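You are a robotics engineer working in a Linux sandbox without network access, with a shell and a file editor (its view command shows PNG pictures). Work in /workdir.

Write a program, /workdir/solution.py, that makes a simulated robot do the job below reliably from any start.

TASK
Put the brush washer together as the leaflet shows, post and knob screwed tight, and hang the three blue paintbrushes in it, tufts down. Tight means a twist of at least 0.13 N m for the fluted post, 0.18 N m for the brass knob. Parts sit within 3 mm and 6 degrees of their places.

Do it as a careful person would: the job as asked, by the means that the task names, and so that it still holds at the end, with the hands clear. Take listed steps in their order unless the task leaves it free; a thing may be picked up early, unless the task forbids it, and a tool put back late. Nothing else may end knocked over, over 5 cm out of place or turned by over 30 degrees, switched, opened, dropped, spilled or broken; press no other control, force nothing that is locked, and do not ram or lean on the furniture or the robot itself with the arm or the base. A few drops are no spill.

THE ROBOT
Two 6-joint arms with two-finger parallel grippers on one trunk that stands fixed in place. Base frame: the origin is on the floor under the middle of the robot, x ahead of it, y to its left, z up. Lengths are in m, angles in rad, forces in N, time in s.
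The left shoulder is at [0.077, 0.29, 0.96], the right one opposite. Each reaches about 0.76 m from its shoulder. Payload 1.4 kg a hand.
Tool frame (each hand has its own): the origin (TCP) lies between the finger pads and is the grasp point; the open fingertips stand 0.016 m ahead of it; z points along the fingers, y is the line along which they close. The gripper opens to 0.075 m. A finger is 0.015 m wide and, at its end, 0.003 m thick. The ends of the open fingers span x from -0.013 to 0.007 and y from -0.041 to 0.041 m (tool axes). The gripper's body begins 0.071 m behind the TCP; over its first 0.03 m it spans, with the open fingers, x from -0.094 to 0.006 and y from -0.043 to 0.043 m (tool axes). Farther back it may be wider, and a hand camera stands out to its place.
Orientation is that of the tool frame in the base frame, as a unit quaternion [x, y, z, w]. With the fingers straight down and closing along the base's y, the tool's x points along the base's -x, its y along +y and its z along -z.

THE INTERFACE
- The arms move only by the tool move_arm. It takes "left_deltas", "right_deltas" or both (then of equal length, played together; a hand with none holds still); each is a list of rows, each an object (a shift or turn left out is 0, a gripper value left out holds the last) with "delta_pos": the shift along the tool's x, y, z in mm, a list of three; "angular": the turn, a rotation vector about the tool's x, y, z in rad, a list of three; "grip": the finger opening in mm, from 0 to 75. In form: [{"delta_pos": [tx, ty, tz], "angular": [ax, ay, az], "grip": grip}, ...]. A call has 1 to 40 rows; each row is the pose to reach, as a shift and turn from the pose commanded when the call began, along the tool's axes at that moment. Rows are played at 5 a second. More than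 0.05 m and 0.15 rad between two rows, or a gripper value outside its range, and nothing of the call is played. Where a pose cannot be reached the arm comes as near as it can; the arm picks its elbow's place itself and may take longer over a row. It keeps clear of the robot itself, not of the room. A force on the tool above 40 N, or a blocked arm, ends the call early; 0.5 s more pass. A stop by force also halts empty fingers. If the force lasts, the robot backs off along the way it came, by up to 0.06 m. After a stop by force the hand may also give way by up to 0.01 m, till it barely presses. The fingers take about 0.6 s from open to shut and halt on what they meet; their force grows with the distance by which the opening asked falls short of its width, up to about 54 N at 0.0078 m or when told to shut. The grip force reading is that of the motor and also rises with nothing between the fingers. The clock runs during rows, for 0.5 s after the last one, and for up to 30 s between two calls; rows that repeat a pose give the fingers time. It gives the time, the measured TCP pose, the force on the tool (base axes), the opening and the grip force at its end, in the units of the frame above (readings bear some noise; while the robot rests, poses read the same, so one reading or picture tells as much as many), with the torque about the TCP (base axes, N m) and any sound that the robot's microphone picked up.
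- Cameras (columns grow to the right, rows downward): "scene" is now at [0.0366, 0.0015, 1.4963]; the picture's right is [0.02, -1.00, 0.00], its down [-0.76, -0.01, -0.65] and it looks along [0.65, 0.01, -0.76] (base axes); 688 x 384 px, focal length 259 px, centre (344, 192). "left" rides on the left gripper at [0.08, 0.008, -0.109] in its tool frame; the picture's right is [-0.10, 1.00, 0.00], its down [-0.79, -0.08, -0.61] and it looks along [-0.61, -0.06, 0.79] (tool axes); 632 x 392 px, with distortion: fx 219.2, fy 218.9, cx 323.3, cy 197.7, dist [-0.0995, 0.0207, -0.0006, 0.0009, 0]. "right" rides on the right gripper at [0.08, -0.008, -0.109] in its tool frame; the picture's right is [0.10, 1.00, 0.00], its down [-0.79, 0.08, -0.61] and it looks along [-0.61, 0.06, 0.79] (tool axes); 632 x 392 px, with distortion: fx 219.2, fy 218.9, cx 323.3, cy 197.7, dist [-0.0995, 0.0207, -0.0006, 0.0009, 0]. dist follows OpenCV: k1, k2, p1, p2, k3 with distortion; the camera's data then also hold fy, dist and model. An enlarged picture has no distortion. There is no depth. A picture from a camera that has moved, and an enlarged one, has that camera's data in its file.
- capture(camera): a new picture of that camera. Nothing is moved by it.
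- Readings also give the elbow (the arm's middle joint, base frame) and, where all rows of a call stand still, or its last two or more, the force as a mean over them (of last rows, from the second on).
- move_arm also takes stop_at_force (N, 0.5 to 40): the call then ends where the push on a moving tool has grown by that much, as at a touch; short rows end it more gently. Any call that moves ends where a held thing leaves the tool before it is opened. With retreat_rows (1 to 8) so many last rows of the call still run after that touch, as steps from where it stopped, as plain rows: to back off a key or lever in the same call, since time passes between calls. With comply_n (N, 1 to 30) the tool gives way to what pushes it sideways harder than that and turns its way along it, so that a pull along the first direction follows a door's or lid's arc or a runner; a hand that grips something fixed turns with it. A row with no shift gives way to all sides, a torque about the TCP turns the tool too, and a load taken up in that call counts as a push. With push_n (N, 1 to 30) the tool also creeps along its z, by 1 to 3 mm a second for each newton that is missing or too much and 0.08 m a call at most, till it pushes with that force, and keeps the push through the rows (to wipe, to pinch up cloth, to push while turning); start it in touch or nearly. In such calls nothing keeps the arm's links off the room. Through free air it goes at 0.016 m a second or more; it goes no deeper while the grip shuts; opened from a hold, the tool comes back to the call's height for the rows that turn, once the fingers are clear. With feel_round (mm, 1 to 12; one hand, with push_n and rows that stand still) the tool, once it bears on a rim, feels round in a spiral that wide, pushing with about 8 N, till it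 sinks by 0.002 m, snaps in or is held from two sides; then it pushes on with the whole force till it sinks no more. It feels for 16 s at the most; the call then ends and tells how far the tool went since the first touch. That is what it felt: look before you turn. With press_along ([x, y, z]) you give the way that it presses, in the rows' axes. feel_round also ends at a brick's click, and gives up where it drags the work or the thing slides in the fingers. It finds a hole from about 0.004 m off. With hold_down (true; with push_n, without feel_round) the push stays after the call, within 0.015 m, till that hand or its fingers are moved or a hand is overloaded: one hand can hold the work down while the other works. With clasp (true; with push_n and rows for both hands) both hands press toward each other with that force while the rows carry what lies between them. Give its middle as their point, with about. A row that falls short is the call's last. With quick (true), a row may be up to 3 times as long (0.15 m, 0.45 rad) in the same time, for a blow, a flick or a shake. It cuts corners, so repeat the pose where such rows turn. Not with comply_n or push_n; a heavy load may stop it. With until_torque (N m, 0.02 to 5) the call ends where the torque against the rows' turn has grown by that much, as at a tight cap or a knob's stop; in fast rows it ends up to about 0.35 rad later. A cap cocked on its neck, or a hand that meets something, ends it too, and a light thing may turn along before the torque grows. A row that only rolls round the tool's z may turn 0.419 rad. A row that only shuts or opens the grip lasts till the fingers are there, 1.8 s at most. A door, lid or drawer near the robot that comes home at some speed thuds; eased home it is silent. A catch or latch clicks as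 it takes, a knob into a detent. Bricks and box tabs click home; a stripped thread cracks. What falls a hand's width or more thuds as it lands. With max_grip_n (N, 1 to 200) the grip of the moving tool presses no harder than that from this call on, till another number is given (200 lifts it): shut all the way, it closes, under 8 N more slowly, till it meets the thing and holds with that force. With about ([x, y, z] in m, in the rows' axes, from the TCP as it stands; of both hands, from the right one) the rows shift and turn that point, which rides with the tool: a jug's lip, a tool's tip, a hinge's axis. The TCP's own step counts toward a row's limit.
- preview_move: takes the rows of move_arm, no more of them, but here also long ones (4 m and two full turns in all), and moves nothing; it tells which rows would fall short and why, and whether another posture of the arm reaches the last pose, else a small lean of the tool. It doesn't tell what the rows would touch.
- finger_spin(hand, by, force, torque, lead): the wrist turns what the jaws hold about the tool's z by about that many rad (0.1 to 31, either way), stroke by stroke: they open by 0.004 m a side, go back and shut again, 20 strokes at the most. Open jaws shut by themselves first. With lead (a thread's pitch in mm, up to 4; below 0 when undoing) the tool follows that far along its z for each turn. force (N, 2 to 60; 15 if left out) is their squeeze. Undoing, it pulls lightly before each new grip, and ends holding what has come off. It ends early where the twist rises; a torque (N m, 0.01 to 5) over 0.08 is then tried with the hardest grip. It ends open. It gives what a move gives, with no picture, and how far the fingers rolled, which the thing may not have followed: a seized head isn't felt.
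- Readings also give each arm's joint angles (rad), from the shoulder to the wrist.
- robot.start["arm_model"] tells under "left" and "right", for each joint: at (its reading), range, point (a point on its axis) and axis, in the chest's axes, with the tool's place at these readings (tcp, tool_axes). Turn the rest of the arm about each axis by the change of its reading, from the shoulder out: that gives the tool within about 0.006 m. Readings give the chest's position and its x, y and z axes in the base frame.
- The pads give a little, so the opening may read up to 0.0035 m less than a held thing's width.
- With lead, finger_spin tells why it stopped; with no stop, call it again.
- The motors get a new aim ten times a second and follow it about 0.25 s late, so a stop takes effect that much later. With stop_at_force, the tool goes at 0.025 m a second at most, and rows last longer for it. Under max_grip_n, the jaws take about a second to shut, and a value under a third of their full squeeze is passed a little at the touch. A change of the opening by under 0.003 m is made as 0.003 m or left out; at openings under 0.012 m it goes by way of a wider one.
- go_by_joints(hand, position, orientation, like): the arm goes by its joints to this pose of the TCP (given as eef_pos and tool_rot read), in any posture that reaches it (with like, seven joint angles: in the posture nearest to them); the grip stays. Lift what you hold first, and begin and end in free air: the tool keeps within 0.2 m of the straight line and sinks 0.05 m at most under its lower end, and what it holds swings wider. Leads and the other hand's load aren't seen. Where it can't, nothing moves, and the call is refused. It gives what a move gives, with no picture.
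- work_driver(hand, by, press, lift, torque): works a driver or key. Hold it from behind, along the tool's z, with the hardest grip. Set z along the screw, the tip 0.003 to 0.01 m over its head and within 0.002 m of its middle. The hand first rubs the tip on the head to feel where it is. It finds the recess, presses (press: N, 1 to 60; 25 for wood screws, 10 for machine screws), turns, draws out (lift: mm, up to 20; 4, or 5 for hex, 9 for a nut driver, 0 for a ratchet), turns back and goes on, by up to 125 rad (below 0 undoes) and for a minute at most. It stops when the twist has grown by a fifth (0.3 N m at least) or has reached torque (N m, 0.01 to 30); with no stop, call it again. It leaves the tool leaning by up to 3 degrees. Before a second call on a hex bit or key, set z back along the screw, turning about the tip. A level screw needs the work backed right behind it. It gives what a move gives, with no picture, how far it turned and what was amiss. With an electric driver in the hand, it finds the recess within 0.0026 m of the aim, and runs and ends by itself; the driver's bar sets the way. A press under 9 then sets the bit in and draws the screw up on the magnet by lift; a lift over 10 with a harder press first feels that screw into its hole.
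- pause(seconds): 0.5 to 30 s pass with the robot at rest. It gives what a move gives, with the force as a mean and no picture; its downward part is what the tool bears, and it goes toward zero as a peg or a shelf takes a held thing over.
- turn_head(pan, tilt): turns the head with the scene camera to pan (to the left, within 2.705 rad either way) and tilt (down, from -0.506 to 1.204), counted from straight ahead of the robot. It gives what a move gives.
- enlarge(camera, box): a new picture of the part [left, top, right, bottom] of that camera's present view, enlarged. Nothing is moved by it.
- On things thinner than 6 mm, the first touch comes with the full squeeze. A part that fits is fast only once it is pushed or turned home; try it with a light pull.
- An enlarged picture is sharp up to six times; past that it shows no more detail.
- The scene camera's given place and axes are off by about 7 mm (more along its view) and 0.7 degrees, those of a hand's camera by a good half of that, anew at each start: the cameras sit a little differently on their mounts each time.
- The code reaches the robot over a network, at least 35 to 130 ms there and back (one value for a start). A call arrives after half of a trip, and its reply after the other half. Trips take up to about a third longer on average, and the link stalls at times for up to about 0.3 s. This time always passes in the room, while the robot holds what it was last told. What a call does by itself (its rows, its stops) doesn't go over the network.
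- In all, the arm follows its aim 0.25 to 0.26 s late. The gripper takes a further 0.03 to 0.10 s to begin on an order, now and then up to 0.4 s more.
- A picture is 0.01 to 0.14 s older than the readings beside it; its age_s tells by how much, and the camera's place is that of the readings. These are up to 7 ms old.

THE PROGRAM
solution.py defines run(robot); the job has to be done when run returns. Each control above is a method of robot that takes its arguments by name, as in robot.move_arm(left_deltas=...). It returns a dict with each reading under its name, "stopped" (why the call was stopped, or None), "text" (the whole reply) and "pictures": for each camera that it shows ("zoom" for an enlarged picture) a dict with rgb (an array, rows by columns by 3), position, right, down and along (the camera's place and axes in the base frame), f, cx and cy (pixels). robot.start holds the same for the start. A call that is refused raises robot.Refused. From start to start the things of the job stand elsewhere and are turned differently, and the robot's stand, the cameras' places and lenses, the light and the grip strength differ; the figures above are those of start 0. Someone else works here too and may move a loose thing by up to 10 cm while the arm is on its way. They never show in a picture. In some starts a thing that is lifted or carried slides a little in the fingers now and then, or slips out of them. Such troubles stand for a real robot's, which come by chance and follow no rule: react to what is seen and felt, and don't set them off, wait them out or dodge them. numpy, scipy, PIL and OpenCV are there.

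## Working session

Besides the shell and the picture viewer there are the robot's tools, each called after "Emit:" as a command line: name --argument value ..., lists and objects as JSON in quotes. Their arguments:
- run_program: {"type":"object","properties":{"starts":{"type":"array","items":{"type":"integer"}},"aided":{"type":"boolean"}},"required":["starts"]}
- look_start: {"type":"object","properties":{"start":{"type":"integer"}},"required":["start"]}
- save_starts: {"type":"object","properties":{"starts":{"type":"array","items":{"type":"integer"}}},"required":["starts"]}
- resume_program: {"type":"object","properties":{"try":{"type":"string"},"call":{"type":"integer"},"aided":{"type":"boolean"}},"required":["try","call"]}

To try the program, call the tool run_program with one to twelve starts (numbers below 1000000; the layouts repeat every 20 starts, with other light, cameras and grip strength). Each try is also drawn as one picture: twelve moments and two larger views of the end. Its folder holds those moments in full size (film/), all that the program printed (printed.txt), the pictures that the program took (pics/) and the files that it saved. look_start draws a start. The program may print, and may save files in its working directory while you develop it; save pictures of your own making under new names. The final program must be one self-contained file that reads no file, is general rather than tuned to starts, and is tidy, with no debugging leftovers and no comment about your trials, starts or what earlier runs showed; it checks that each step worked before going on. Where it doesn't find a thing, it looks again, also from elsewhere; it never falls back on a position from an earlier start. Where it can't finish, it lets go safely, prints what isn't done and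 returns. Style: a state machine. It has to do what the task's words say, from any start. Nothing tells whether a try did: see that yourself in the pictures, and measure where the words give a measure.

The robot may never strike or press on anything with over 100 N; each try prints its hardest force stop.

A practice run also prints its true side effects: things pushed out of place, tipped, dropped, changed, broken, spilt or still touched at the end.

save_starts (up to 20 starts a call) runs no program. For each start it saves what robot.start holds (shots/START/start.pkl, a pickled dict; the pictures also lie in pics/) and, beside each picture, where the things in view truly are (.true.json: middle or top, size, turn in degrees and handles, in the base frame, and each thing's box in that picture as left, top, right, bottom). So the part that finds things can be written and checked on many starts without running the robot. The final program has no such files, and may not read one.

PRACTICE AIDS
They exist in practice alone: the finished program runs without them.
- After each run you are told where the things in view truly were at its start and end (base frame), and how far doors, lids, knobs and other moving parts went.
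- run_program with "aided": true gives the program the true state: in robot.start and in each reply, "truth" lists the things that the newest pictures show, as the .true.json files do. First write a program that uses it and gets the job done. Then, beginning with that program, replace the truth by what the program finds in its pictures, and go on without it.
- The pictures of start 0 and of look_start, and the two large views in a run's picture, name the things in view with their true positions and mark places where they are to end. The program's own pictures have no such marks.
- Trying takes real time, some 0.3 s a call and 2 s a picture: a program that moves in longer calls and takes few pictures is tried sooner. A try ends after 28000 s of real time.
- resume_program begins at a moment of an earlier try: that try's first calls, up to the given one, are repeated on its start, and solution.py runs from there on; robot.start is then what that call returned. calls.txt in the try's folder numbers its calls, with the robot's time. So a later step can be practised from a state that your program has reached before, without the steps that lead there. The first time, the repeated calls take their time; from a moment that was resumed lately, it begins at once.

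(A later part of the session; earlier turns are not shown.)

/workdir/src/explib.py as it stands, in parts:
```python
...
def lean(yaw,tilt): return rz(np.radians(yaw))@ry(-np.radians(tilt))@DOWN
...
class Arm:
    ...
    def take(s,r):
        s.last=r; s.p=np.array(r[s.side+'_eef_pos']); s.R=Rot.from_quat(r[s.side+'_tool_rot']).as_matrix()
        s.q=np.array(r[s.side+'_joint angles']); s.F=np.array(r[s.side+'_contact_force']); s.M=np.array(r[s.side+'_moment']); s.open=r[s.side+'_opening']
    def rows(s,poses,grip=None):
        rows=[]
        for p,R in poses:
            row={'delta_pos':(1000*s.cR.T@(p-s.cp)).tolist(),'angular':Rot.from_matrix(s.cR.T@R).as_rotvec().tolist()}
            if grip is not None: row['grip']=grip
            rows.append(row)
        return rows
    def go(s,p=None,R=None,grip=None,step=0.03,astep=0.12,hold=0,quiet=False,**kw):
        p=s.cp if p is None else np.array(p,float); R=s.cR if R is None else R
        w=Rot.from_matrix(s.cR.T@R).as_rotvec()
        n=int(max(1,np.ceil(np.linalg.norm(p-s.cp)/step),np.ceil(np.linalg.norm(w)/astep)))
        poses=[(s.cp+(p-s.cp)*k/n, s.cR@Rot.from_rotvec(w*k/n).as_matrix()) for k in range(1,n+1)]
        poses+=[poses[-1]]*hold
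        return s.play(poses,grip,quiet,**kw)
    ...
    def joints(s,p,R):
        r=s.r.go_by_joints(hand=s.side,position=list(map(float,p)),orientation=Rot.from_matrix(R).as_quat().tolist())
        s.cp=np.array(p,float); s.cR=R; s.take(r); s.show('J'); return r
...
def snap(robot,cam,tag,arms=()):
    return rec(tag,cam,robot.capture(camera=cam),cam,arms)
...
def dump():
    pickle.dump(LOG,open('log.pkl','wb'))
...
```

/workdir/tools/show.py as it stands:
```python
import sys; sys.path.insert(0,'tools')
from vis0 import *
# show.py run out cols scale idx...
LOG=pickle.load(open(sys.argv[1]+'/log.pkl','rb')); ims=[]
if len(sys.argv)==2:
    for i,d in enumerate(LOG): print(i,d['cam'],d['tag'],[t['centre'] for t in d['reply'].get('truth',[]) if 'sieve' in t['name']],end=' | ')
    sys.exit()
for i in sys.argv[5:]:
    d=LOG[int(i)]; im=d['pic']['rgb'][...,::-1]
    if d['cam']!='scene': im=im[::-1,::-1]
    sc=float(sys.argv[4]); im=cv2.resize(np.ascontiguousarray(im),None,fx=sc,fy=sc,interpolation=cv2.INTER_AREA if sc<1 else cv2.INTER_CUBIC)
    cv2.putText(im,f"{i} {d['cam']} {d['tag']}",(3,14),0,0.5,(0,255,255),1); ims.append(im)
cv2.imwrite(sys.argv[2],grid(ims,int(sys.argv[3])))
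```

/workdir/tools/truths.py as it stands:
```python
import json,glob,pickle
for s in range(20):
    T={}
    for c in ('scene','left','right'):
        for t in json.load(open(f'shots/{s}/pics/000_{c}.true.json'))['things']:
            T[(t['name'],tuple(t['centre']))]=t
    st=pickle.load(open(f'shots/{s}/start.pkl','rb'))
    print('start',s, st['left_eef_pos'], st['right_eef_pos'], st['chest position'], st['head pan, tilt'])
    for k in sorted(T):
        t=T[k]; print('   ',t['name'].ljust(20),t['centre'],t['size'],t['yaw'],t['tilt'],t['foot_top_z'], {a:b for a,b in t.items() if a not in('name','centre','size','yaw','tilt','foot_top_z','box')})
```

View /workdir/start0/pics/000_scene.png

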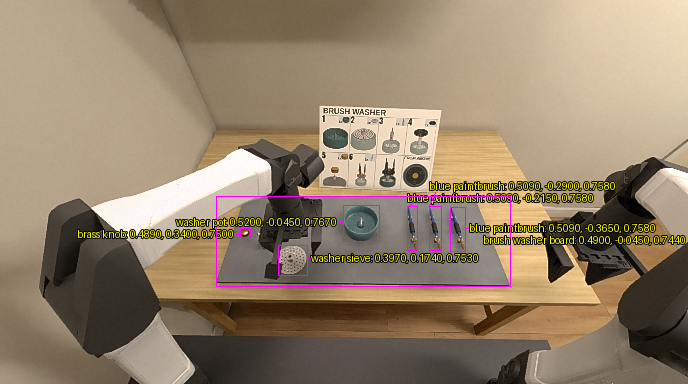

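```bash
cd /workdir && python3 tools/truths.py; cat shots/0/pics/*scene*.true.json | head -c 3000; ls runs/004_start2 runs/004_start2/film; ls v
```

```text
start 0 [0.3104, 0.1238, 0.9667] [0.2541, -0.4747, 0.9661] [0.0001, -0.0, 0.96] [0.017, 0.867]
    blue paintbrush      [0.509, -0.365, 0.758] [0.016, 0.016, 0.171] -90.0 90 [0.75, 0.766] {}
    blue paintbrush      [0.509, -0.29, 0.758] [0.016, 0.016, 0.171] -90.0 90 [0.75, 0.766] {}
    blue paintbrush      [0.509, -0.215, 0.758] [0.016, 0.016, 0.171] -90.0 90 [0.75, 0.766] {}
    brass knob           [0.489, 0.34, 0.75] [0.028, 0.028, 0.016] 50.0 0 [0.742, 0.758] {}
    brush holder disc    [0.542, 0.194, 0.752] [0.089, 0.089, 0.021] -6.0 0 [0.742, 0.763] {}
    brush washer board   [0.49, -0.045, 0.744] [0.86, 0.33, 0.028] -90.0 0 [0.73, 0.758] {}
    fluted post          [0.44, 0.265, 0.787] [0.02, 0.02, 0.091] -90.0 0 [0.742, 0.833] {}
    washer pot           [0.52, -0.045, 0.767] [0.117, 0.117, 0.051] -90.0 0 [0.742, 0.793] {}
    washer sieve         [0.397, 0.174, 0.753] [0.094, 0.094, 0.023] -80.0 0 [0.742, 0.765] {}
start 1 [0.3224, 0.0921, 0.9664] [0.3357, -0.2074, 0.9666] [-0.0001, -0.0, 0.9599] [-0.19, 1.101]
    blue paintbrush      [0.459, -0.415, 0.758] [0.016, 0.016, 0.171] -90.0 90 [0.75, 0.766] {}
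    blue paintbrush      [0.459, -0.34, 0.758] [0.016, 0.016, 0.171] -90.0 90 [0.75, 0.766] {}
    blue paintbrush      [0.459, -0.265, 0.758] [0.016, 0.016, 0.171] -90.0 90 [0.75, 0.766] {}
    brass knob           [0.454, 0.228, 0.75] [0.028, 0.028, 0.016] -81.0 0 [0.742, 0.758] {}
    brush holder disc    [0.592, 0.252, 0.752] [0.089, 0.089, 0.021] 144.0 0 [0.742, 0.763] {}
    brush washer board   [0.44, -0.095, 0.744] [0.86, 0.33, 0.028] -90.0 0 [0.73, 0.758] {}
    brush washer leaflet [0.736, -0.085, 0.863] [0.42, 0.193, 0.265] -89.0 0 [0.73, 0.995] {}
    fluted post          [0.39, 0.215, 0.787] [0.02, 0.02, 0.091] -90.0 0 [0.742, 0.833] {}
    washer pot           [0.47, -0.095, 0.767] [0.117, 0.117, 0.051] -90.0 0 [0.742, 0.793] {}
    washer sieve         [0.365, 0.074, 0.753] [0.094, 0.094, 0.023] 89.0 0 [0.742, 0.765] {}
start 2 [0.2759, 0.4411, 0.9658] [0.3256, -0.2217, 0.9666] [0.0, -0.0, 0.96] [-0.262, 1.133]
    blue paintbrush      [0.409, -0.315, 0.758] [0.016, 0.016, 0.171] -90.0 90 [0.75, 0.766] {}
    blue paintbrush      [0.409, -0.24, 0.758] [0.016, 0.016, 0.171] -90.0 90 [0.75, 0.766] {}
    blue paintbrush      [0.409, -0.165, 0.758] [0.016, 0.016, 0.171] -90.0 90 [0.75, 0.766] {}
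    brass knob           [0.366, 0.375, 0.75] [0.028, 0.028, 0.016] -175.0 0 [0.742, 0.758] {}
    brush holder disc    [0.451, 0.155, 0.752] [0.089, 0.089, 0.021] 150.0 0 [0.742, 0.763] {}
    brush washer board   [0.39, 0.005, 0.744] [0.86, 0.33, 0.028] -90.0 0 [0.73, 0.758] {}
    fluted post          [0.34, 0.315, 0.787] [0.02, 0.02, 0.091] -90.0 0 [0.742, 0.833] {}
    washer pot           [0.42, 0.005, 0.767] [0.117, 0.117, 0.051] -90.0 0 [0.742, 0.793] {}
    washer sieve         [0.293, -0.088, 0.753] [0.094, 0.094, 0.023] -173.0 0 [0.742, 0.765] {}
start 3 [0.363, 0.2463, 0.9663] [0.2787, -0.4369, 0.9631] [-0.0001, 0.0001, 0.9597] [0.286, 1.094]
    blue paintbrush      [0.46, -0.265, 0.758] [0.016, 0.016, 0.171] -90.0 90 [0.75, 0.766] {}
    blue paintbrush      [0.46, -0.19, 0.758] [0.016, 0.016, 0.171] -90.0 90 [0.75, 0.766] {}
    blue paintbrush      [0.46, -0.115, 0.758] [0.016, 0.016, 0.171] -90.0 90 [0.75, 0.766] {}
    brass knob           [0.435, 0.31, 0.75] [0.028, 0.028, 0.016] 125.0 0 [0.742, 0.758] {}
    brush holder disc    [0.539, 0.225, 0.752] [0.089, 0.089, 0.021] 60.0 0 [0.742, 0.763] {}
    brush washer board   [0.44, 0.055, 0.744] [0.86, 0.33, 0.028] -90.0 0 [0.73, 0.758] {}
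    fluted post          [0.39, 0.365, 0.787] [0.02, 0.02, 0.091] -90.0 0 [0.742, 0.833] {}
    washer pot           [0.47, 0.055, 0.767] [0.117, 0.117, 0.051] -90.0 0 [0.742, 0.793] {}
    washer sieve         [0.336, 0.276, 0.753] [0.094, 0.094, 0.023] 75.0 0 [0.742, 0.765] {}
start 4 [0.3114, 0.12, 0.967] [0.3071, -0.1285, 1.0061] [0.0, -0.0001, 0.9601] [-0.145, 1.201]
    blue paintbrush      [0.359, -0.315, 0.758] [0.016, 0.016, 0.171] -90.0 90 [0.75, 0.766] {}
    blue paintbrush      [0.359, -0.24, 0.758] [0.016, 0.016, 0.171] -90.0 90 [0.75, 0.766] {}
    blue paintbrush      [0.359, -0.165, 0.758] [0.016, 0.016, 0.171] -90.0 90 [0.75, 0.766] {}
    brass knob           [0.215, 0.343, 0.75] [0.028, 0.028, 0.016] 67.0 0 [0.742, 0.758] {}
    brush holder disc    [0.445, 0.205, 0.752] [0.089, 0.089, 0.021] 168.0 0 [0.742, 0.763] {}
    brush washer board   [0.34, 0.005, 0.744] [0.86, 0.33, 0.028] -90.0 0 [0.73, 0.758] {}
    brush washer leaflet [0.656, 0.077, 0.863] [0.42, 0.193, 0.265] -88.0 0 [0.73, 0.995] {}
    fluted post          [0.29, 0.315, 0.787] [0.02, 0.02, 0.091] -90.0 0 [0.742, 0.833] {}
    washer pot           [0.37, 0.005, 0.767] [0.117, 0.117, 0.051] -90.0 0 [0.742, 0.793] {}
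    washer sieve         [0.31, 0.147, 0.753] [0.094, 0.094, 0.023] -144.0 0 [0.742, 0.765] {}
start 5 [0.2664, 0.0651, 0.9671] [0.3611, -0.2669, 0.9664] [-0.0, 0.0001, 0.96] [0.117, 1.14]
    blue paintbrush      [0.359, -0.365, 0.758] [0.016, 0.016, 0.171] -90.0 90 [0.75, 0.766] {}
    blue paintbrush      [0.359, -0.29, 0.758] [0.016, 0.016, 0.171] -90.0 90 [0.75, 0.766] {}
    blue paintbrush      [0.359, -0.215, 0.758] [0.016, 0.016, 0.171] -90.0 90 [0.75, 0.766] {}
    brass knob           [0.29, 0.363, 0.75] [0.028, 0.028, 0.016] 159.0 0 [0.742, 0.758] {}
    brush holder disc    [0.485, 0.274, 0.752] [0.089, 0.089, 0.021] 169.0 0 [0.742, 0.763] {}
    brush washer board   [0.34, -0.045, 0.744] [0.86, 0.33, 0.028] -90.0 0 [0.73, 0.758] {}
    brush washer leaflet [0.667, -0.067, 0.863] [0.42, 0.193, 0.265] -84.0 0 [0.73, 0.995] {}
    fluted post          [0.29, 0.265, 0.787] [0.02, 0.02, 0.091] -90.0 0 [0.742, 0.833] {}
    washer pot           [0.37, -0.045, 0.767] [0.117, 0.117, 0.051] -90.0 0 [0.742, 0.793] {}
    washer sieve         [0.231, -0.018, 0.753] [0.094, 0.094, 0.023] -171.0 0 [0.742, 0.765] {}
start 6 [0.3386, 0.201, 0.9669] [0.272, -0.0295, 0.9659] [-0.0001, 0.0, 0.96] [0.117, 1.077]
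    blue paintbrush      [0.36, -0.265, 0.758] [0.016, 0.016, 0.171] -90.0 90 [0.75, 0.766] {}
    blue paintbrush      [0.36, -0.19, 0.758] [0.016, 0.016, 0.171] -90.0 90 [0.75, 0.766] {}
    blue paintbrush      [0.36, -0.115, 0.758] [0.016, 0.016, 0.171] -90.0 90 [0.75, 0.766] {}
    brass knob           [0.389, 0.465, 0.75] [0.028, 0.028, 0.016] 140.0 0 [0.742, 0.758] {}
    brush holder disc    [0.419, 0.275, 0.752] [0.089, 0.089, 0.021] -179.0 0 [0.742, 0.763] {}
    brush washer board   [0.34, 0.055, 0.744] [0.86, 0.33, 0.028] -90.0 0 [0.73, 0.758] {}
    brush washer leaflet [0.645, 0.103, 0.863] [0.42, 0.193, 0.265] -89.0 0 [0.73, 0.995] {}
    fluted post          [0.29, 0.365, 0.787] [0.02, 0.02, 0.091] -90.0 0 [0.742, 0.833] {}
    washer pot           [0.37, 0.055, 0.767] [0.117, 0.117, 0.051] -90.0 0 [0.742, 0.793] {}
    washer sieve         [0.257, 0.21, 0.753] [0.094, 0.094, 0.023] -7.0 0 [0.742, 0.765] {}
start 7 [0.3073, 0.2453, 0.9973] [0.2711, -0.0357, 0.966] [0.0, 0.0, 0.9598] [0.155, 1.147]
    blue paintbrush      [0.36, -0.215, 0.758] [0.016, 0.016, 0.171] -90.0 90 [0.75, 0.766] {}
    blue paintbrush      [0.36, -0.14, 0.758] [0.016, 0.016, 0.171] -90.0 90 [0.75, 0.766] {}
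    blue paintbrush      [0.36, -0.065, 0.758] [0.016, 0.016, 0.171] -90.0 90 [0.75, 0.766] {}
    brass knob           [0.389, 0.45, 0.75] [0.028, 0.028, 0.016] -144.0 0 [0.742, 0.758] {}
    brush holder disc    [0.429, 0.302, 0.752] [0.089, 0.089, 0.021] 45.0 0 [0.742, 0.763] {}
    brush washer board   [0.34, 0.105, 0.744] [0.86, 0.33, 0.028] -90.0 0 [0.73, 0.758] {}
    brush washer leaflet [0.634, 0.198, 0.863] [0.42, 0.193, 0.265] -88.0 0 [0.73, 0.995] {}
    fluted post          [0.29, 0.415, 0.787] [0.02, 0.02, 0.091] -90.0 0 [0.742, 0.833] {}
    washer pot           [0.37, 0.105, 0.767] [0.117, 0.117, 0.051] -90.0 0 [0.742, 0.793] {}
    washer sieve         [0.253, 0.295, 0.753] [0.094, 0.094, 0.023] -56.0 0 [0.742, 0.765] {}
start 8 [0.3228, 0.0902, 0.966] [0.3308, -0.2149, 0.9666] [0.0001, 0.0, 0.9601] [-0.239, 1.166]
    blue paintbrush      [0.359, -0.415, 0.758] [0.016, 0.016, 0.171] -90.0 90 [0.75, 0.766] {}
    blue paintbrush      [0.359, -0.34, 0.758] [0.016, 0.016, 0.171] -90.0 90 [0.75, 0.766] {}
    blue paintbrush      [0.359, -0.265, 0.758] [0.016, 0.016, 0.171] -90.0 90 [0.75, 0.766] {}
    brass knob           [0.47, 0.284, 0.75] [0.028, 0.028, 0.016] -34.0 0 [0.742, 0.758] {}
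    brush holder disc    [0.458, 0.077, 0.752] [0.089, 0.089, 0.021] -22.0 0 [0.742, 0.763] {}
    brush washer board   [0.34, -0.095, 0.744] [0.86, 0.33, 0.028] -90.0 0 [0.73, 0.758] {}
    brush washer leaflet [0.649, -0.136, 0.863] [0.42, 0.193, 0.265] -92.0 0 [0.73, 0.995] {}
    fluted post          [0.29, 0.215, 0.787] [0.02, 0.02, 0.091] -90.0 0 [0.742, 0.833] {}
    washer pot           [0.37, -0.095, 0.767] [0.117, 0.117, 0.051] -90.0 0 [0.742, 0.793] {}
    washer sieve         [0.248, 0.112, 0.753] [0.094, 0.094, 0.023] 95.0 0 [0.742, 0.765] {}
start 9 [0.2825, 0.1732, 1.0074] [0.29, -0.4231, 0.9862] [0.0002, 0.0, 0.9601] [0.091, 1.086]
    blue paintbrush      [0.459, -0.215, 0.758] [0.016, 0.016, 0.171] -90.0 90 [0.75, 0.766] {}
    blue paintbrush      [0.459, -0.14, 0.758] [0.016, 0.016, 0.171] -90.0 90 [0.75, 0.766] {}
    blue paintbrush      [0.459, -0.065, 0.758] [0.016, 0.016, 0.171] -90.0 90 [0.75, 0.766] {}
    brass knob           [0.307, 0.395, 0.75] [0.028, 0.028, 0.016] 126.0 0 [0.742, 0.758] {}
    brush holder disc    [0.515, 0.305, 0.752] [0.089, 0.089, 0.021] -90.0 0 [0.742, 0.763] {}
    brush washer board   [0.44, 0.105, 0.744] [0.86, 0.33, 0.028] -90.0 0 [0.73, 0.758] {}
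    fluted post          [0.39, 0.415, 0.787] [0.02, 0.02, 0.091] -90.0 0 [0.742, 0.833] {}
    washer pot           [0.47, 0.105, 0.767] [0.117, 0.117, 0.051] -90.0 0 [0.742, 0.793] {}
    washer sieve         [0.341, 0.172, 0.753] [0.094, 0.094, 0.023] 99.0 0 [0.742, 0.765] {}
start 10 [0.3102, 0.122, 0.9671] [0.2543, -0.4754, 0.9961] [0.0001, -0.0, 0.96] [-0.087, 1.068]
    blue paintbrush      [0.459, -0.365, 0.758] [0.016, 0.016, 0.171] -90.0 90 [0.75, 0.766] {}
    blue paintbrush      [0.459, -0.29, 0.758] [0.016, 0.016, 0.171] -90.0 90 [0.75, 0.766] {}
    blue paintbrush      [0.459, -0.215, 0.758] [0.016, 0.016, 0.171] -90.0 90 [0.75, 0.766] {}
    brass knob           [0.463, 0.341, 0.75] [0.028, 0.028, 0.016] -121.0 0 [0.742, 0.758] {}
    brush holder disc    [0.52, 0.121, 0.752] [0.089, 0.089, 0.021] 165.0 0 [0.742, 0.763] {}
    brush washer board   [0.44, -0.045, 0.744] [0.86, 0.33, 0.028] -90.0 0 [0.73, 0.758] {}
    fluted post          [0.39, 0.265, 0.787] [0.02, 0.02, 0.091] -90.0 0 [0.742, 0.833] {}
    washer pot           [0.47, -0.045, 0.767] [0.117, 0.117, 0.051] -90.0 0 [0.742, 0.793] {}
    washer sieve         [0.355, 0.168, 0.753] [0.094, 0.094, 0.023] -79.0 0 [0.742, 0.765] {}
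start 11 [0.3046, 0.25, 0.9666] [0.2647, -0.0604, 0.9661] [0.0001, -0.0001, 0.9599] [0.216, 1.058]
    blue paintbrush      [0.359, -0.215, 0.758] [0.016, 0.016, 0.171] -90.0 90 [0.75, 0.766] {}
    blue paintbrush      [0.359, -0.14, 0.758] [0.016, 0.016, 0.171] -90.0 90 [0.75, 0.766] {}
    blue paintbrush      [0.359, -0.065, 0.758] [0.016, 0.016, 0.171] -90.0 90 [0.75, 0.766] {}
    brass knob           [0.312, 0.371, 0.75] [0.028, 0.028, 0.016] -143.0 0 [0.742, 0.758] {}
    brush holder disc    [0.439, 0.27, 0.752] [0.089, 0.089, 0.021] 125.0 0 [0.742, 0.763] {}
    brush washer board   [0.34, 0.105, 0.744] [0.86, 0.33, 0.028] -90.0 0 [0.73, 0.758] {}
    brush washer leaflet [0.67, 0.056, 0.863] [0.42, 0.193, 0.265] -95.0 0 [0.73, 0.995] {}
    fluted post          [0.29, 0.415, 0.787] [0.02, 0.02, 0.091] -90.0 0 [0.742, 0.833] {}
    washer pot           [0.37, 0.105, 0.767] [0.117, 0.117, 0.051] -90.0 0 [0.742, 0.793] {}
    washer sieve         [0.226, 0.281, 0.753] [0.094, 0.094, 0.023] 103.0 0 [0.742, 0.765] {}
start 12 [0.2915, 0.1653, 1.0118] [0.269, -0.0496, 0.9904] [-0.0, -0.0001, 0.9601] [0.044, 1.087]
    blue paintbrush      [0.409, -0.265, 0.758] [0.016, 0.016, 0.171] -90.0 90 [0.75, 0.766] {}
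    blue paintbrush      [0.409, -0.19, 0.758] [0.016, 0.016, 0.171] -90.0 90 [0.75, 0.766] {}
    blue paintbrush      [0.409, -0.115, 0.758] [0.016, 0.016, 0.171] -90.0 90 [0.75, 0.766] {}
    brass knob           [0.407, 0.374, 0.75] [0.028, 0.028, 0.016] -66.0 0 [0.742, 0.758] {}
    brush holder disc    [0.512, 0.262, 0.752] [0.089, 0.089, 0.021] -63.0 0 [0.742, 0.763] {}
    brush washer board   [0.39, 0.055, 0.744] [0.86, 0.33, 0.028] -90.0 0 [0.73, 0.758] {}
    fluted post          [0.34, 0.365, 0.787] [0.02, 0.02, 0.091] -90.0 0 [0.742, 0.833] {}
    washer pot           [0.42, 0.055, 0.767] [0.117, 0.117, 0.051] -90.0 0 [0.742, 0.793] {}
    washer sieve         [0.321, 0.191, 0.753] [0.094, 0.094, 0.023] 157.0 0 [0.742, 0.765] {}
start 13 [0.292, 0.4136, 0.9635] [0.3367, -0.2057, 0.9664] [0.0, 0.0002, 0.9599] [-0.07, 0.986]
    blue paintbrush      [0.459, -0.415, 0.758] [0.016, 0.016, 0.171] -90.0 90 [0.75, 0.766] {}
    blue paintbrush      [0.459, -0.34, 0.758] [0.016, 0.016, 0.171] -90.0 90 [0.75, 0.766] {}
    blue paintbrush      [0.459, -0.265, 0.758] [0.016, 0.016, 0.171] -90.0 90 [0.75, 0.766] {}
    brass knob           [0.448, 0.168, 0.75] [0.028, 0.028, 0.016] -11.0 0 [0.742, 0.758] {}
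    brush holder disc    [0.598, 0.186, 0.752] [0.089, 0.089, 0.021] 177.0 0 [0.742, 0.763] {}
    brush washer board   [0.44, -0.095, 0.744] [0.86, 0.33, 0.028] -90.0 0 [0.73, 0.758] {}
    fluted post          [0.39, 0.215, 0.787] [0.02, 0.02, 0.091] -90.0 0 [0.742, 0.833] {}
    washer pot           [0.47, -0.095, 0.767] [0.117, 0.117, 0.051] -90.0 0 [0.742, 0.793] {}
    washer sieve         [0.337, 0.102, 0.753] [0.094, 0.094, 0.023] 12.0 0 [0.742, 0.765] {}
start 14 [0.2566, 0.4735, 0.987] [0.2701, -0.4568, 0.9874] [0.0, -0.0001, 0.96] [-0.284, 0.897]
    blue paintbrush      [0.509, -0.315, 0.758] [0.016, 0.016, 0.171] -90.0 90 [0.75, 0.766] {}
    blue paintbrush      [0.509, -0.24, 0.758] [0.016, 0.016, 0.171] -90.0 90 [0.75, 0.766] {}
    blue paintbrush      [0.509, -0.165, 0.758] [0.016, 0.016, 0.171] -90.0 90 [0.75, 0.766] {}
    brass knob           [0.616, 0.391, 0.75] [0.028, 0.028, 0.016] -41.0 0 [0.742, 0.758] {}
    brush holder disc    [0.631, 0.164, 0.752] [0.089, 0.089, 0.021] 5.0 0 [0.742, 0.763] {}
    fluted post          [0.44, 0.315, 0.787] [0.02, 0.02, 0.091] -90.0 0 [0.742, 0.833] {}
    washer sieve         [0.391, 0.191, 0.753] [0.094, 0.094, 0.023] -64.0 0 [0.742, 0.765] {}
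start 15 [0.2906, 0.4192, 0.9649] [0.228, -0.5037, 0.9662] [-0.0, 0.0, 0.96] [-0.12, 0.979]
    blue paintbrush      [0.51, -0.415, 0.758] [0.016, 0.016, 0.171] -90.0 90 [0.75, 0.766] {}
    blue paintbrush      [0.51, -0.34, 0.758] [0.016, 0.016, 0.171] -90.0 90 [0.75, 0.766] {}
    blue paintbrush      [0.51, -0.265, 0.758] [0.016, 0.016, 0.171] -90.0 90 [0.75, 0.766] {}
    brass knob           [0.555, 0.175, 0.75] [0.028, 0.028, 0.016] 60.0 0 [0.742, 0.758] {}
    brush holder disc    [0.603, 0.081, 0.752] [0.089, 0.089, 0.021] -152.0 0 [0.742, 0.763] {}
    fluted post          [0.44, 0.215, 0.787] [0.02, 0.02, 0.091] -90.0 0 [0.742, 0.833] {}
    washer sieve         [0.477, 0.071, 0.753] [0.094, 0.094, 0.023] -88.0 0 [0.742, 0.765] {}
start 16 [0.3055, 0.2497, 0.9666] [0.2694, -0.0484, 1.0079] [0.0003, -0.0, 0.9601] [0.398, 1.091]
    blue paintbrush      [0.41, -0.215, 0.758] [0.016, 0.016, 0.171] -90.0 90 [0.75, 0.766] {}
    blue paintbrush      [0.41, -0.14, 0.758] [0.016, 0.016, 0.171] -90.0 90 [0.75, 0.766] {}
    blue paintbrush      [0.41, -0.065, 0.758] [0.016, 0.016, 0.171] -90.0 90 [0.75, 0.766] {}
    brass knob           [0.306, 0.481, 0.75] [0.028, 0.028, 0.016] -128.0 0 [0.742, 0.758] {}
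    brush holder disc    [0.503, 0.319, 0.752] [0.089, 0.089, 0.021] -77.0 0 [0.742, 0.763] {}
    brush washer board   [0.39, 0.105, 0.744] [0.86, 0.33, 0.028] -90.0 0 [0.73, 0.758] {}
    brush washer leaflet [0.674, 0.001, 0.863] [0.42, 0.193, 0.265] -88.0 0 [0.73, 0.995] {}
    fluted post          [0.34, 0.415, 0.787] [0.02, 0.02, 0.091] -90.0 0 [0.742, 0.833] {}
    washer pot           [0.42, 0.105, 0.767] [0.117, 0.117, 0.051] -90.0 0 [0.742, 0.793] {}
    washer sieve         [0.289, 0.285, 0.753] [0.094, 0.094, 0.023] -17.0 0 [0.742, 0.765] {}
start 17 [0.2629, 0.0718, 1.0179] [0.3243, -0.2247, 0.9884] [0.0, -0.0001, 0.96] [-0.192, 1.182]
    blue paintbrush      [0.359, -0.365, 0.758] [0.016, 0.016, 0.171] -90.0 90 [0.75, 0.766] {}
    blue paintbrush      [0.359, -0.29, 0.758] [0.016, 0.016, 0.171] -90.0 90 [0.75, 0.766] {}
    blue paintbrush      [0.359, -0.215, 0.758] [0.016, 0.016, 0.171] -90.0 90 [0.75, 0.766] {}
    brass knob           [0.348, 0.225, 0.75] [0.028, 0.028, 0.016] 120.0 0 [0.742, 0.758] {}
    brush holder disc    [0.488, 0.269, 0.752] [0.089, 0.089, 0.021] 9.0 0 [0.742, 0.763] {}
    brush washer board   [0.34, -0.045, 0.744] [0.86, 0.33, 0.028] -90.0 0 [0.73, 0.758] {}
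    brush washer leaflet [0.681, -0.058, 0.863] [0.42, 0.193, 0.265] -100.0 0 [0.73, 0.995] {}
    fluted post          [0.29, 0.265, 0.787] [0.02, 0.02, 0.091] -90.0 0 [0.742, 0.833] {}
    washer pot           [0.37, -0.045, 0.767] [0.117, 0.117, 0.051] -90.0 0 [0.742, 0.793] {}
    washer sieve         [0.252, 0.175, 0.753] [0.094, 0.094, 0.023] 71.0 0 [0.742, 0.765] {}
start 18 [0.3099, 0.1217, 0.9668] [0.3041, -0.1354, 0.9665] [-0.0001, -0.0001, 0.9599] [-0.103, 1.201]
    blue paintbrush      [0.41, -0.315, 0.758] [0.016, 0.016, 0.171] -90.0 90 [0.75, 0.766] {}
    blue paintbrush      [0.41, -0.24, 0.758] [0.016, 0.016, 0.171] -90.0 90 [0.75, 0.766] {}
    blue paintbrush      [0.41, -0.165, 0.758] [0.016, 0.016, 0.171] -90.0 90 [0.75, 0.766] {}
    brass knob           [0.525, 0.335, 0.75] [0.028, 0.028, 0.016] 97.0 0 [0.742, 0.758] {}
    brush holder disc    [0.486, 0.249, 0.752] [0.089, 0.089, 0.021] -13.0 0 [0.742, 0.763] {}
    brush washer board   [0.39, 0.005, 0.744] [0.86, 0.33, 0.028] -90.0 0 [0.73, 0.758] {}
    brush washer leaflet [0.709, 0.055, 0.863] [0.42, 0.193, 0.265] -86.0 0 [0.73, 0.995] {}
    fluted post          [0.34, 0.315, 0.787] [0.02, 0.02, 0.091] -90.0 0 [0.742, 0.833] {}
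    washer pot           [0.42, 0.005, 0.767] [0.117, 0.117, 0.051] -90.0 0 [0.742, 0.793] {}
    washer sieve         [0.293, 0.213, 0.753] [0.094, 0.094, 0.023] -117.0 0 [0.742, 0.765] {}
start 19 [0.2981, 0.1546, 1.0231] [0.2824, -0.4299, 0.9635] [0.0, -0.0001, 0.9602] [0.178, 1.121]
    blue paintbrush      [0.459, -0.215, 0.758] [0.016, 0.016, 0.171] -90.0 90 [0.75, 0.766] {}
    blue paintbrush      [0.459, -0.14, 0.758] [0.016, 0.016, 0.171] -90.0 90 [0.75, 0.766] {}
    blue paintbrush      [0.459, -0.065, 0.758] [0.016, 0.016, 0.171] -90.0 90 [0.75, 0.766] {}
    brass knob           [0.4, 0.457, 0.75] [0.028, 0.028, 0.016] 101.0 0 [0.742, 0.758] {}
    brush holder disc    [0.541, 0.339, 0.752] [0.089, 0.089, 0.021] -9.0 0 [0.742, 0.763] {}
    brush washer board   [0.44, 0.105, 0.744] [0.86, 0.33, 0.028] -90.0 0 [0.73, 0.758] {}
    fluted post          [0.39, 0.415, 0.787] [0.02, 0.02, 0.091] -90.0 0 [0.742, 0.833] {}
    washer pot           [0.47, 0.105, 0.767] [0.117, 0.117, 0.051] -90.0 0 [0.742, 0.793] {}
    washer sieve         [0.322, 0.039, 0.753] [0.094, 0.094, 0.023] -104.0 0 [0.742, 0.765] {}
{"time_s": 0.0, "things": [{"name": "washer sieve", "centre": [0.397, 0.174, 0.753], "size": [0.094, 0.094, 0.023], "yaw": -80.0, "tilt": 0, "foot_top_z": [0.742, 0.765], "box": [278, 245, 307, 275]}, {"name": "brush holder disc", "centre": [0.542, 0.194, 0.752], "size": [0.089, 0.089, 0.021], "yaw": -6.0, "tilt": 0, "foot_top_z": [0.742, 0.763]}, {"name": "blue paintbrush", "centre": [0.509, -0.215, 0.758], "size": [0.016, 0.016, 0.171], "yaw": -90.0, "tilt": 90, "foot_top_z": [0.75, 0.766], "box": [407, 206, 417, 250]}, {"name": "blue paintbrush", "centre": [0.509, -0.29, 0.758], "size": [0.016, 0.016, 0.171], "yaw": -90.0, "tilt": 90, "foot_top_z": [0.75,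 0.766], "box": [429, 206, 441, 250]}, {"name": "blue paintbrush", "centre": [0.509, -0.365, 0.758], "size": [0.016, 0.016, 0.171], "yaw": -90.0, "tilt": 90, "foot_top_z": [0.75, 0.766], "box": [450, 207, 465, 251]}, {"name": "fluted post", "centre": [0.44, 0.265, 0.787], "size": [0.02, 0.02, 0.091], "yaw": -90.0, "tilt": 0, "foot_top_z": [0.742, 0.833]}, {"name": "brass knob", "centre": [0.489, 0.34, 0.75], "size": [0.028, 0.028, 0.016], "yaw": 50.0, "tilt": 0, "foot_top_z": [0.742, 0.758], "box": [240, 228, 250, 237]}, {"name": "brush washer board", "centre": [0.49, -0.045, 0.744], "size": [0.86, 0.33, 0.028], "yaw": -90.0, "tilt": 0, "foot_top_z": [0.73, 0.758], "box": [216, 196, 510, 286]}, {"name": "washer pot", "centre": [0.52, -0.045, 0.767], "size": [0.117, 0.117, 0.051], "yaw": -90.0, "tilt": 0, "foot_top_z": [0.742, 0.793], "box": [343, 205, 379, 241]}]}runs/004_start2:
calls.txt
film
film.png
log.pkl
pics
printed.txt
solution.py

runs/004_start2/film:
00_0s.png
01_6s.png
02_23s.png
03_34s.png
04_46s.png
05_63s.png
06_75s.png
07_93s.png
08_108s.png
09_121s.png
10_146s.png
11_160s.png
a.png
b.png
cal2.pkl
```

```bash
cd /workdir && python3 tools/show.py runs/004_start2 | tr '|' '\n' | head -30 | cut -c1-40 | tr '\n' '|'; python3 tools/show.py runs/004_start2 v/a.png 3 1 0 11 12 13 14 16 19 20 22
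```

```text
0 scene over [[0.293, -0.088, 0.753]] | 1 scene washer pot [[0.293, -0.088, 0.7| 2 scene washer sieve [[0.293, -0.088, 0| 3 scene brush holder disc [[0.293, -0.0| 4 scene fluted post [[0.293, -0.088, 0.| 5 scene brass knob [[0.293, -0.088, 0.7| 6 scene brush [[0.293, -0.088, 0.753]] | 7 scene corner [[0.293, -0.088, 0.753]]| 8 scene corner [[0.293, -0.088, 0.753]]| 9 scene corner [[0.293, -0.088, 0.753]]| 10 scene corner [[0.293, -0.088, 0.753]| 11 left cal [[0.293, -0.088, 0.753]] | 12 left post [[0.293, -0.088, 0.753]] | 13 left cal [[0.293, -0.088, 0.753]] | 14 left knob [[0.293, -0.088, 0.753]] | 15 left cal [[0.293, -0.088, 0.753]] | 16 left disc [[0.293, -0.088, 0.753]] | 17 left cal [[0.293, -0.088, 0.753]] | 18 left disc [[0.293, -0.088, 0.753]] | 19 left cal [[0.293, -0.088, 0.753]] | 20 left pot [[0.293, -0.088, 0.753]] | 21 left cal [[0.293, -0.088, 0.753]] | 22 left pot [[0.293, -0.088, 0.753]] | 23 left cal [[0.293, -0.088, 0.753]] | 24 left pot [[0.293, -0.088, 0.753]] | 25 left cal [[0.288, -0.024, 0.753]] | 26 left sieve [[0.286, -0.012, 0.753]] | 27 left cal [[0.286, -0.008, 0.753]] | 28 left cal [[0.286, -0.008, 0.753]] | 29 left cal [[0.286, -0.008, 0.753]] |
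```

View /workdir/v/a.png

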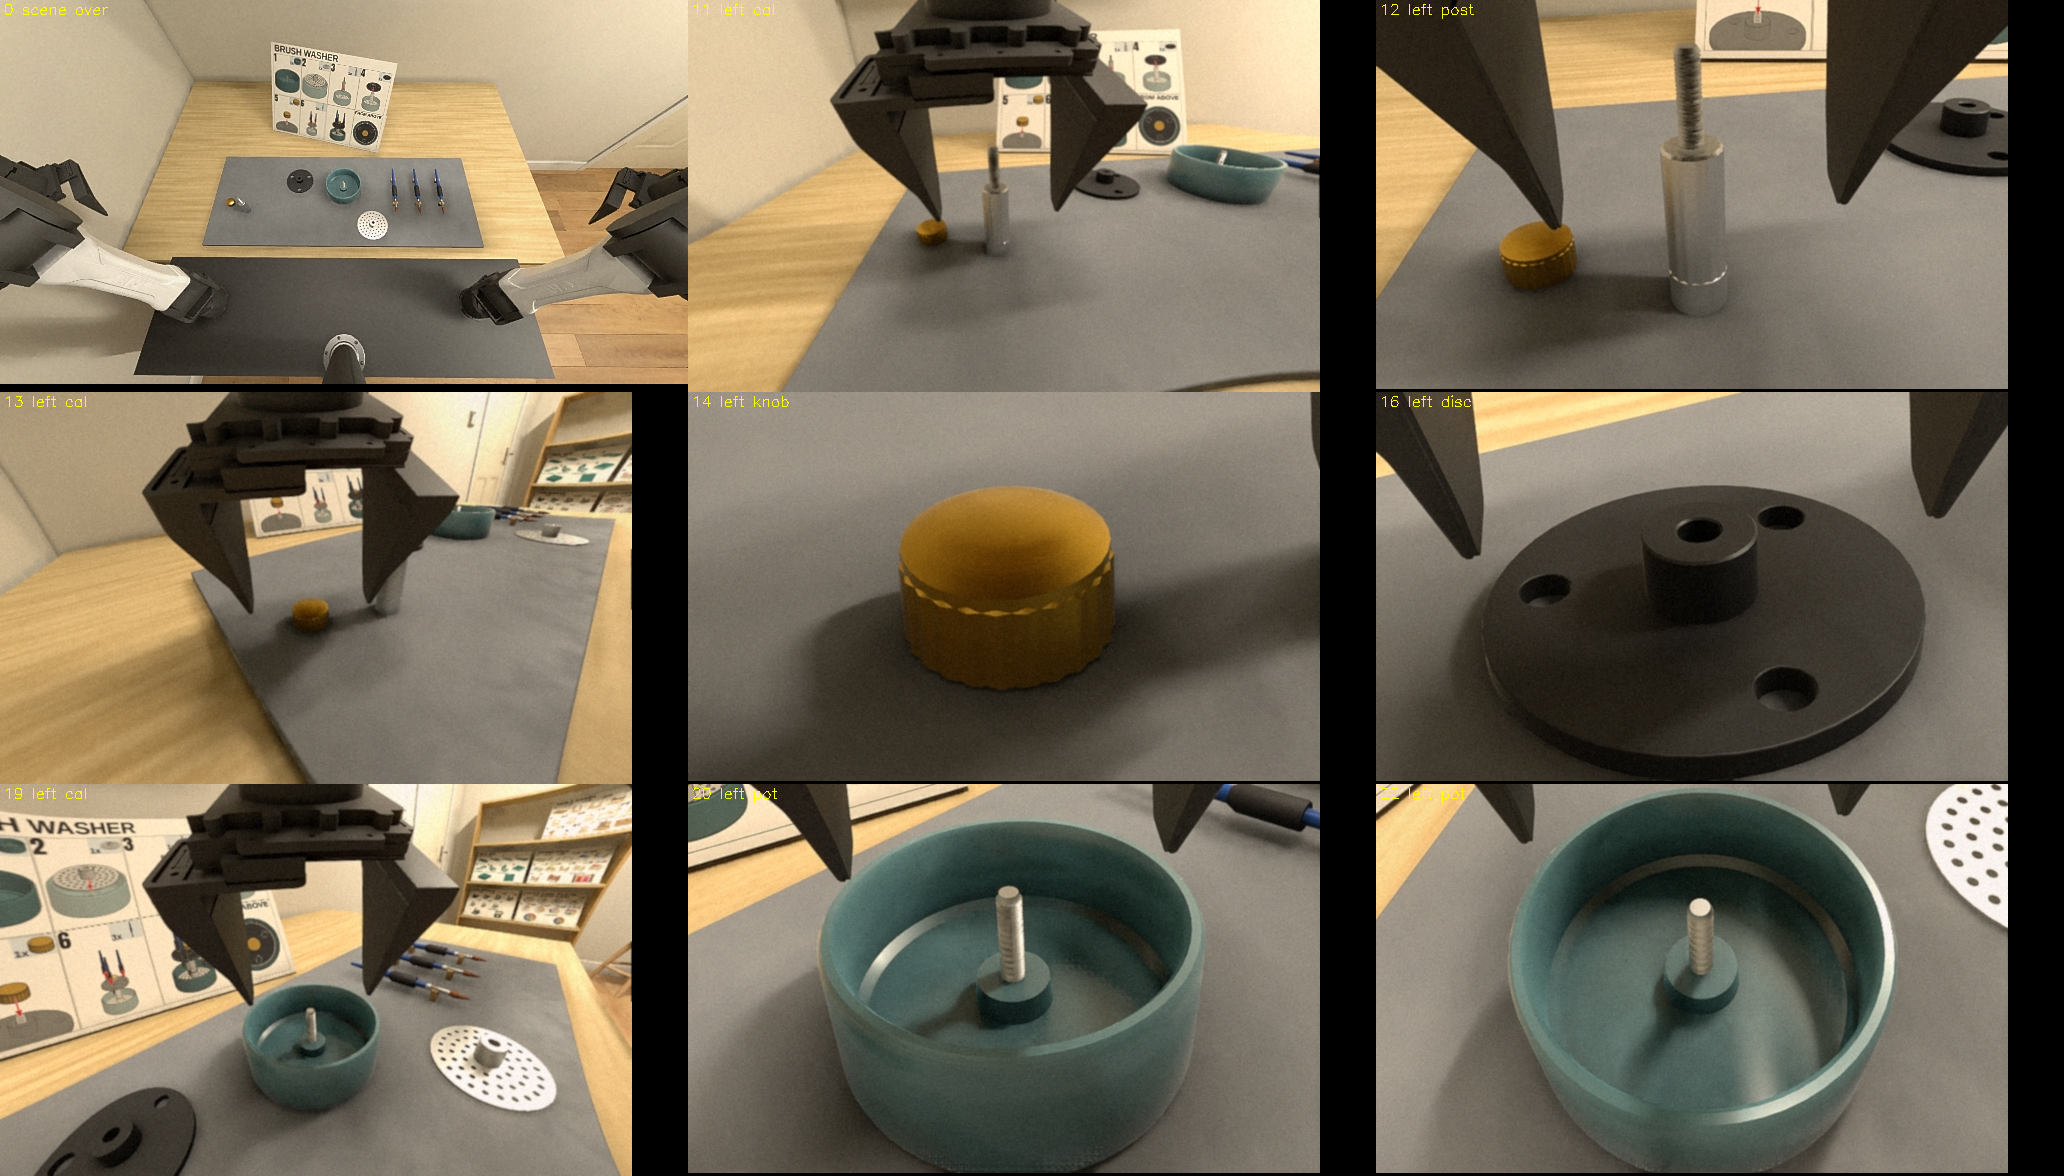

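```bash
cd /workdir && cat > src/e3.py <<'EOF'
def run(robot):
    L=Arm(robot,'left'); R=Arm(robot,'right'); A=(L,R)
    T={t['name']:np.array(t['centre']) for t in robot.start['truth']}
    pot=T['washer pot']; S=[]
    def note(tag): S.append(dict(tag=tag,cp=L.cp.copy(),cR=L.cR.copy(),p=L.p,R=L.R,q=L.q,F=L.F,M=L.M,t=L.last['time']))
    try:
        R.go([0.20,-0.55,1.0],lean(-40,0),quiet=True)
        rng=np.random.default_rng(0)
        for p0,R0 in (([0.40,0.05,0.90],lean(-35,10)),([0.50,-0.05,0.90],lean(-30,35))):
            L.joints(p0,R0); note('J'); print(L.last['text'][:600]); print({k:v for k,v in L.last.items() if k.startswith('left')})
            for k in range(45):
                s=(0.012,0.004,0.0015)[k//15]
                L.go(L.cp+rng.normal(size=3)*s+0.3*(k<15)*(p0-L.cp),Rot.from_rotvec(rng.normal(size=3)*s*3).as_matrix()@(R0 if k<15 else L.cR),quiet=True,hold=k%2); note('m')
                if k%5==0: L.take(robot.pause(seconds=2)); note('p')
        # base plate
        L.go([0.36,0.36,0.95],lean(90,0),quiet=True)
        for z in (0.76,0.80,0.86,0.89,0.905,0.92):
            for x in (0.24,0.22,0.20,0.18,0.16):
                r=robot.preview_move(left_deltas=L.rows([(np.array([0.36,0.42,z]),lean(90,0)),(np.array([x,0.42,z]),lean(90,0))]))
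                S.append(dict(tag='prev',x=x,z=z,text=r['text']))
        for p,yaw,tilt in (([0.33,0.12,0.93],-110,40),([0.33,0.0,0.90],-120,50),([0.30,0.55,0.93],130,40),([0.30,0.05,1.0],-120,30)):
            L.go([p[0],p[1],1.0],lean(yaw,tilt),quiet=True); L.go(p,quiet=True); snap(robot,'left','plate',A)
        # stops
        L.joints([pot[0]-0.09,pot[1]+0.0,0.86],lean(-40,10)); note('J')
        L.go(L.cp-[0,0,0.08],grip=0,quiet=True); note('above')
        for k in range(14):
            L.go(L.cp-[0,0,0.003],quiet=True,hold=2); note('press')
            if L.F[2]>15: break
        L.go([*L.cp[:2],0.78],quiet=True); note('up')
        r=L.go(L.cp-[0,0,0.04],step=0.002,stop_at_force=5,quiet=True); note('stop'); print(r['stopped'])
        L.cp=L.p.copy()
        L.take(robot.pause(seconds=1)); note('p')
        L.go(L.cp,quiet=True); note('zero')
        L.go([*L.cp[:2],0.78],quiet=True); note('up')
        # is the pot loose
        L.joints([pot[0]-0.09,pot[1]+0.0,0.80],lean(0,10)); L.go(L.cp-[0,0,0.015],quiet=True); note('beside')
        for k in range(14):
            L.go(L.cp+[0.004,0,0],quiet=True,hold=2); note('push')
            if abs(L.F[0])>14: break
        snap(robot,'left','push',A)
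        L.go(L.cp+[-0.05,0,0.0],quiet=True); L.go(L.cp+[0,0,0.15],quiet=True)
    finally:
        dump(); pickle.dump(S,open('s.pkl','wb'))
EOF
cat src/explib.py src/e3.py > solution.py
```

```text
(no output)
```

Emit:
run_program --starts '[4]' --aided true

```text
start 4: the program ran to its end; ended at 206 s after 194 calls; force stops 0; side effects: none; picture: runs/005_start4/film.png
truly, at the start (base frame, m): washer sieve middle [0.31, 0.147, 0.753], turned -144.0 degrees; brush holder disc middle [0.445, 0.205, 0.752], turned 168.0 degrees; blue paintbrush middle [0.359, -0.165, 0.758], turned -90.0 degrees; blue paintbrush middle [0.359, -0.24, 0.758], turned -90.0 degrees; blue paintbrush middle [0.359, -0.315, 0.758], turned -90.0 degrees; fluted post middle [0.29, 0.315, 0.787], turned -90.0 degrees; brass knob middle [0.215, 0.343, 0.75], turned 67.0 degrees; washer pot middle [0.37, 0.005, 0.767], turned -90.0 degrees; brush washer board middle [0.34, 0.005, 0.744], turned -90.0 degrees; brush washer leaflet middle [0.656, 0.077, 0.863], turned -88.0 degrees
truly, at the end (base frame, m): washer sieve middle [0.31, 0.147, 0.753], turned -144.0 degrees; brush holder disc middle [0.445, 0.205, 0.752], turned 168.0 degrees; blue paintbrush middle [0.36, -0.165, 0.758], turned -90.0 degrees; blue paintbrush middle [0.36, -0.24, 0.758], turned -90.0 degrees; blue paintbrush middle [0.36, -0.315, 0.758], turned -90.0 degrees; fluted post middle [0.29, 0.315, 0.787], turned -90.0 degrees; brass knob middle [0.215, 0.343, 0.75], turned 67.0 degrees; brush washer board middle [0.34, 0.005, 0.744], turned -90.0 degrees; washer pot middle [0.396, 0.004, 0.767], turned -92.0 degrees; brush washer leaflet middle [0.656, 0.077, 0.863], turned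 -88.0 degrees
[-0.01 -0.03  0.  ] open 0.0751 0.1 None []
time: 4.6
left_eef_pos: [0.3992, 0.0507, 0.8988]
left_tool_rot: [0.296, 0.951, -0.025, 0.081]
left_contact_force: [-2.4, 1.9, -0.9]
left_moment: [-0.01, -0.03, 0.0]
left_opening: 0.0751
left_grip_force: 0.1
left_joint angles: [0.632, 0.621, 0.0, 1.316, 1.037, 1.576, 0.028]
left_elbow: [0.2001, 0.197, 1.1751]
right_eef_pos: [0.1991, -0.5489, 1.0029]
right_tool_rot: [0.342, 0.94, -0.001, -0.001]
right_contact_force: [0.1, 1.2, -0.5]
right_moment: [-0.01, 0.02, -0.02]
right_opening: 0.0751
right_grip_force: 0.0
right_joint angles: [-1.012, 0.211, 0.0, 1.501, 1.429, 1.573, -0.314]
right_elbow: [0.
{'left_eef_pos': [0.3992, 0.0507, 0.8988], 'left_tool_rot': [0.296, 0.951, -0.025, 0.081], 'left_contact_force': [-2.4, 1.9, -0.9], 'left_moment': [-0.01, -0.03, 0.0], 'left_opening': 0.0751, 'left_grip_force': 0.1, 'left_joint angles': [0.632, 0.621, 0.0, 1.316, 1.037, 1.576, 0.028], 'left_elbow': [0.2001, 0.197, 1.1751]}
J left t 71.0 p [ 0.5006 -0.0501  0.9029] err mm [ 0.6 -0.1  2.9] deg [-0.  -0.2 -0.3] F [-2.2  2.4  0. ] M [ 0.01 -0.01 -0.03] open 0.0751 0.0 None []
time: 71.0
left_eef_pos: [0.5006, -0.0501, 0.9029]
left_tool_rot: [0.249, 0.92, -0.078, 0.292]
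left_contact_force: [-2.2, 2.4, 0.0]
left_moment: [0.01, -0.01, -0.03]
left_opening: 0.0751
left_grip_force: 0.0
left_joint angles: [0.689, 0.801, 0.0, 1.086, 0.648, 1.665, 0.131]
left_elbow: [0.222, 0.1671, 1.144]
right_eef_pos: [0.1992, -0.5497, 1.003]
right_tool_rot: [0.342, 0.94, -0.001, 0.001]
right_contact_force: [-0.4, 0.8, 0.4]
right_moment: [-0.02, 0.02, 0.02]
right_opening: 0.0751
right_grip_force: 0.0
right_joint angles: [-1.014, 0.213, 0.0, 1.497, 1.429, 1.573, -0.316]
right_elbow: [0.099
{'left_eef_pos': [0.5006, -0.0501, 0.9029], 'left_tool_rot': [0.249, 0.92, -0.078, 0.292], 'left_contact_force': [-2.2, 2.4, 0.0], 'left_moment': [0.01, -0.01, -0.03], 'left_opening': 0.0751, 'left_grip_force': 0.0, 'left_joint angles': [0.689, 0.801, 0.0, 1.086, 0.648, 1.665, 0.131], 'left_elbow': [0.222, 0.1671, 1.144]}
J left t 159.7 p [0.28   0.0058 0.8617] err mm [0.  0.8 1.7] deg [-0.1 -0.1  0.1] F [-0.5 -0.6 -0.4] M [0.04 0.   0.01] open 0.0751 0.1 None []
stopped in row 8 (left hand): the force on the tool changed by as much as was asked; the commanded pose now lies on the row's line, as far along as the tool got
J left t 185.3 p [0.278  0.0055 0.797 ] err mm [-2.   0.5 -3. ] deg [ 0.4  0.6 -0.2] F [-1.2  1.   0. ] M [-0.01 -0.02 -0.01] open 0.0 39.9 None []
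```

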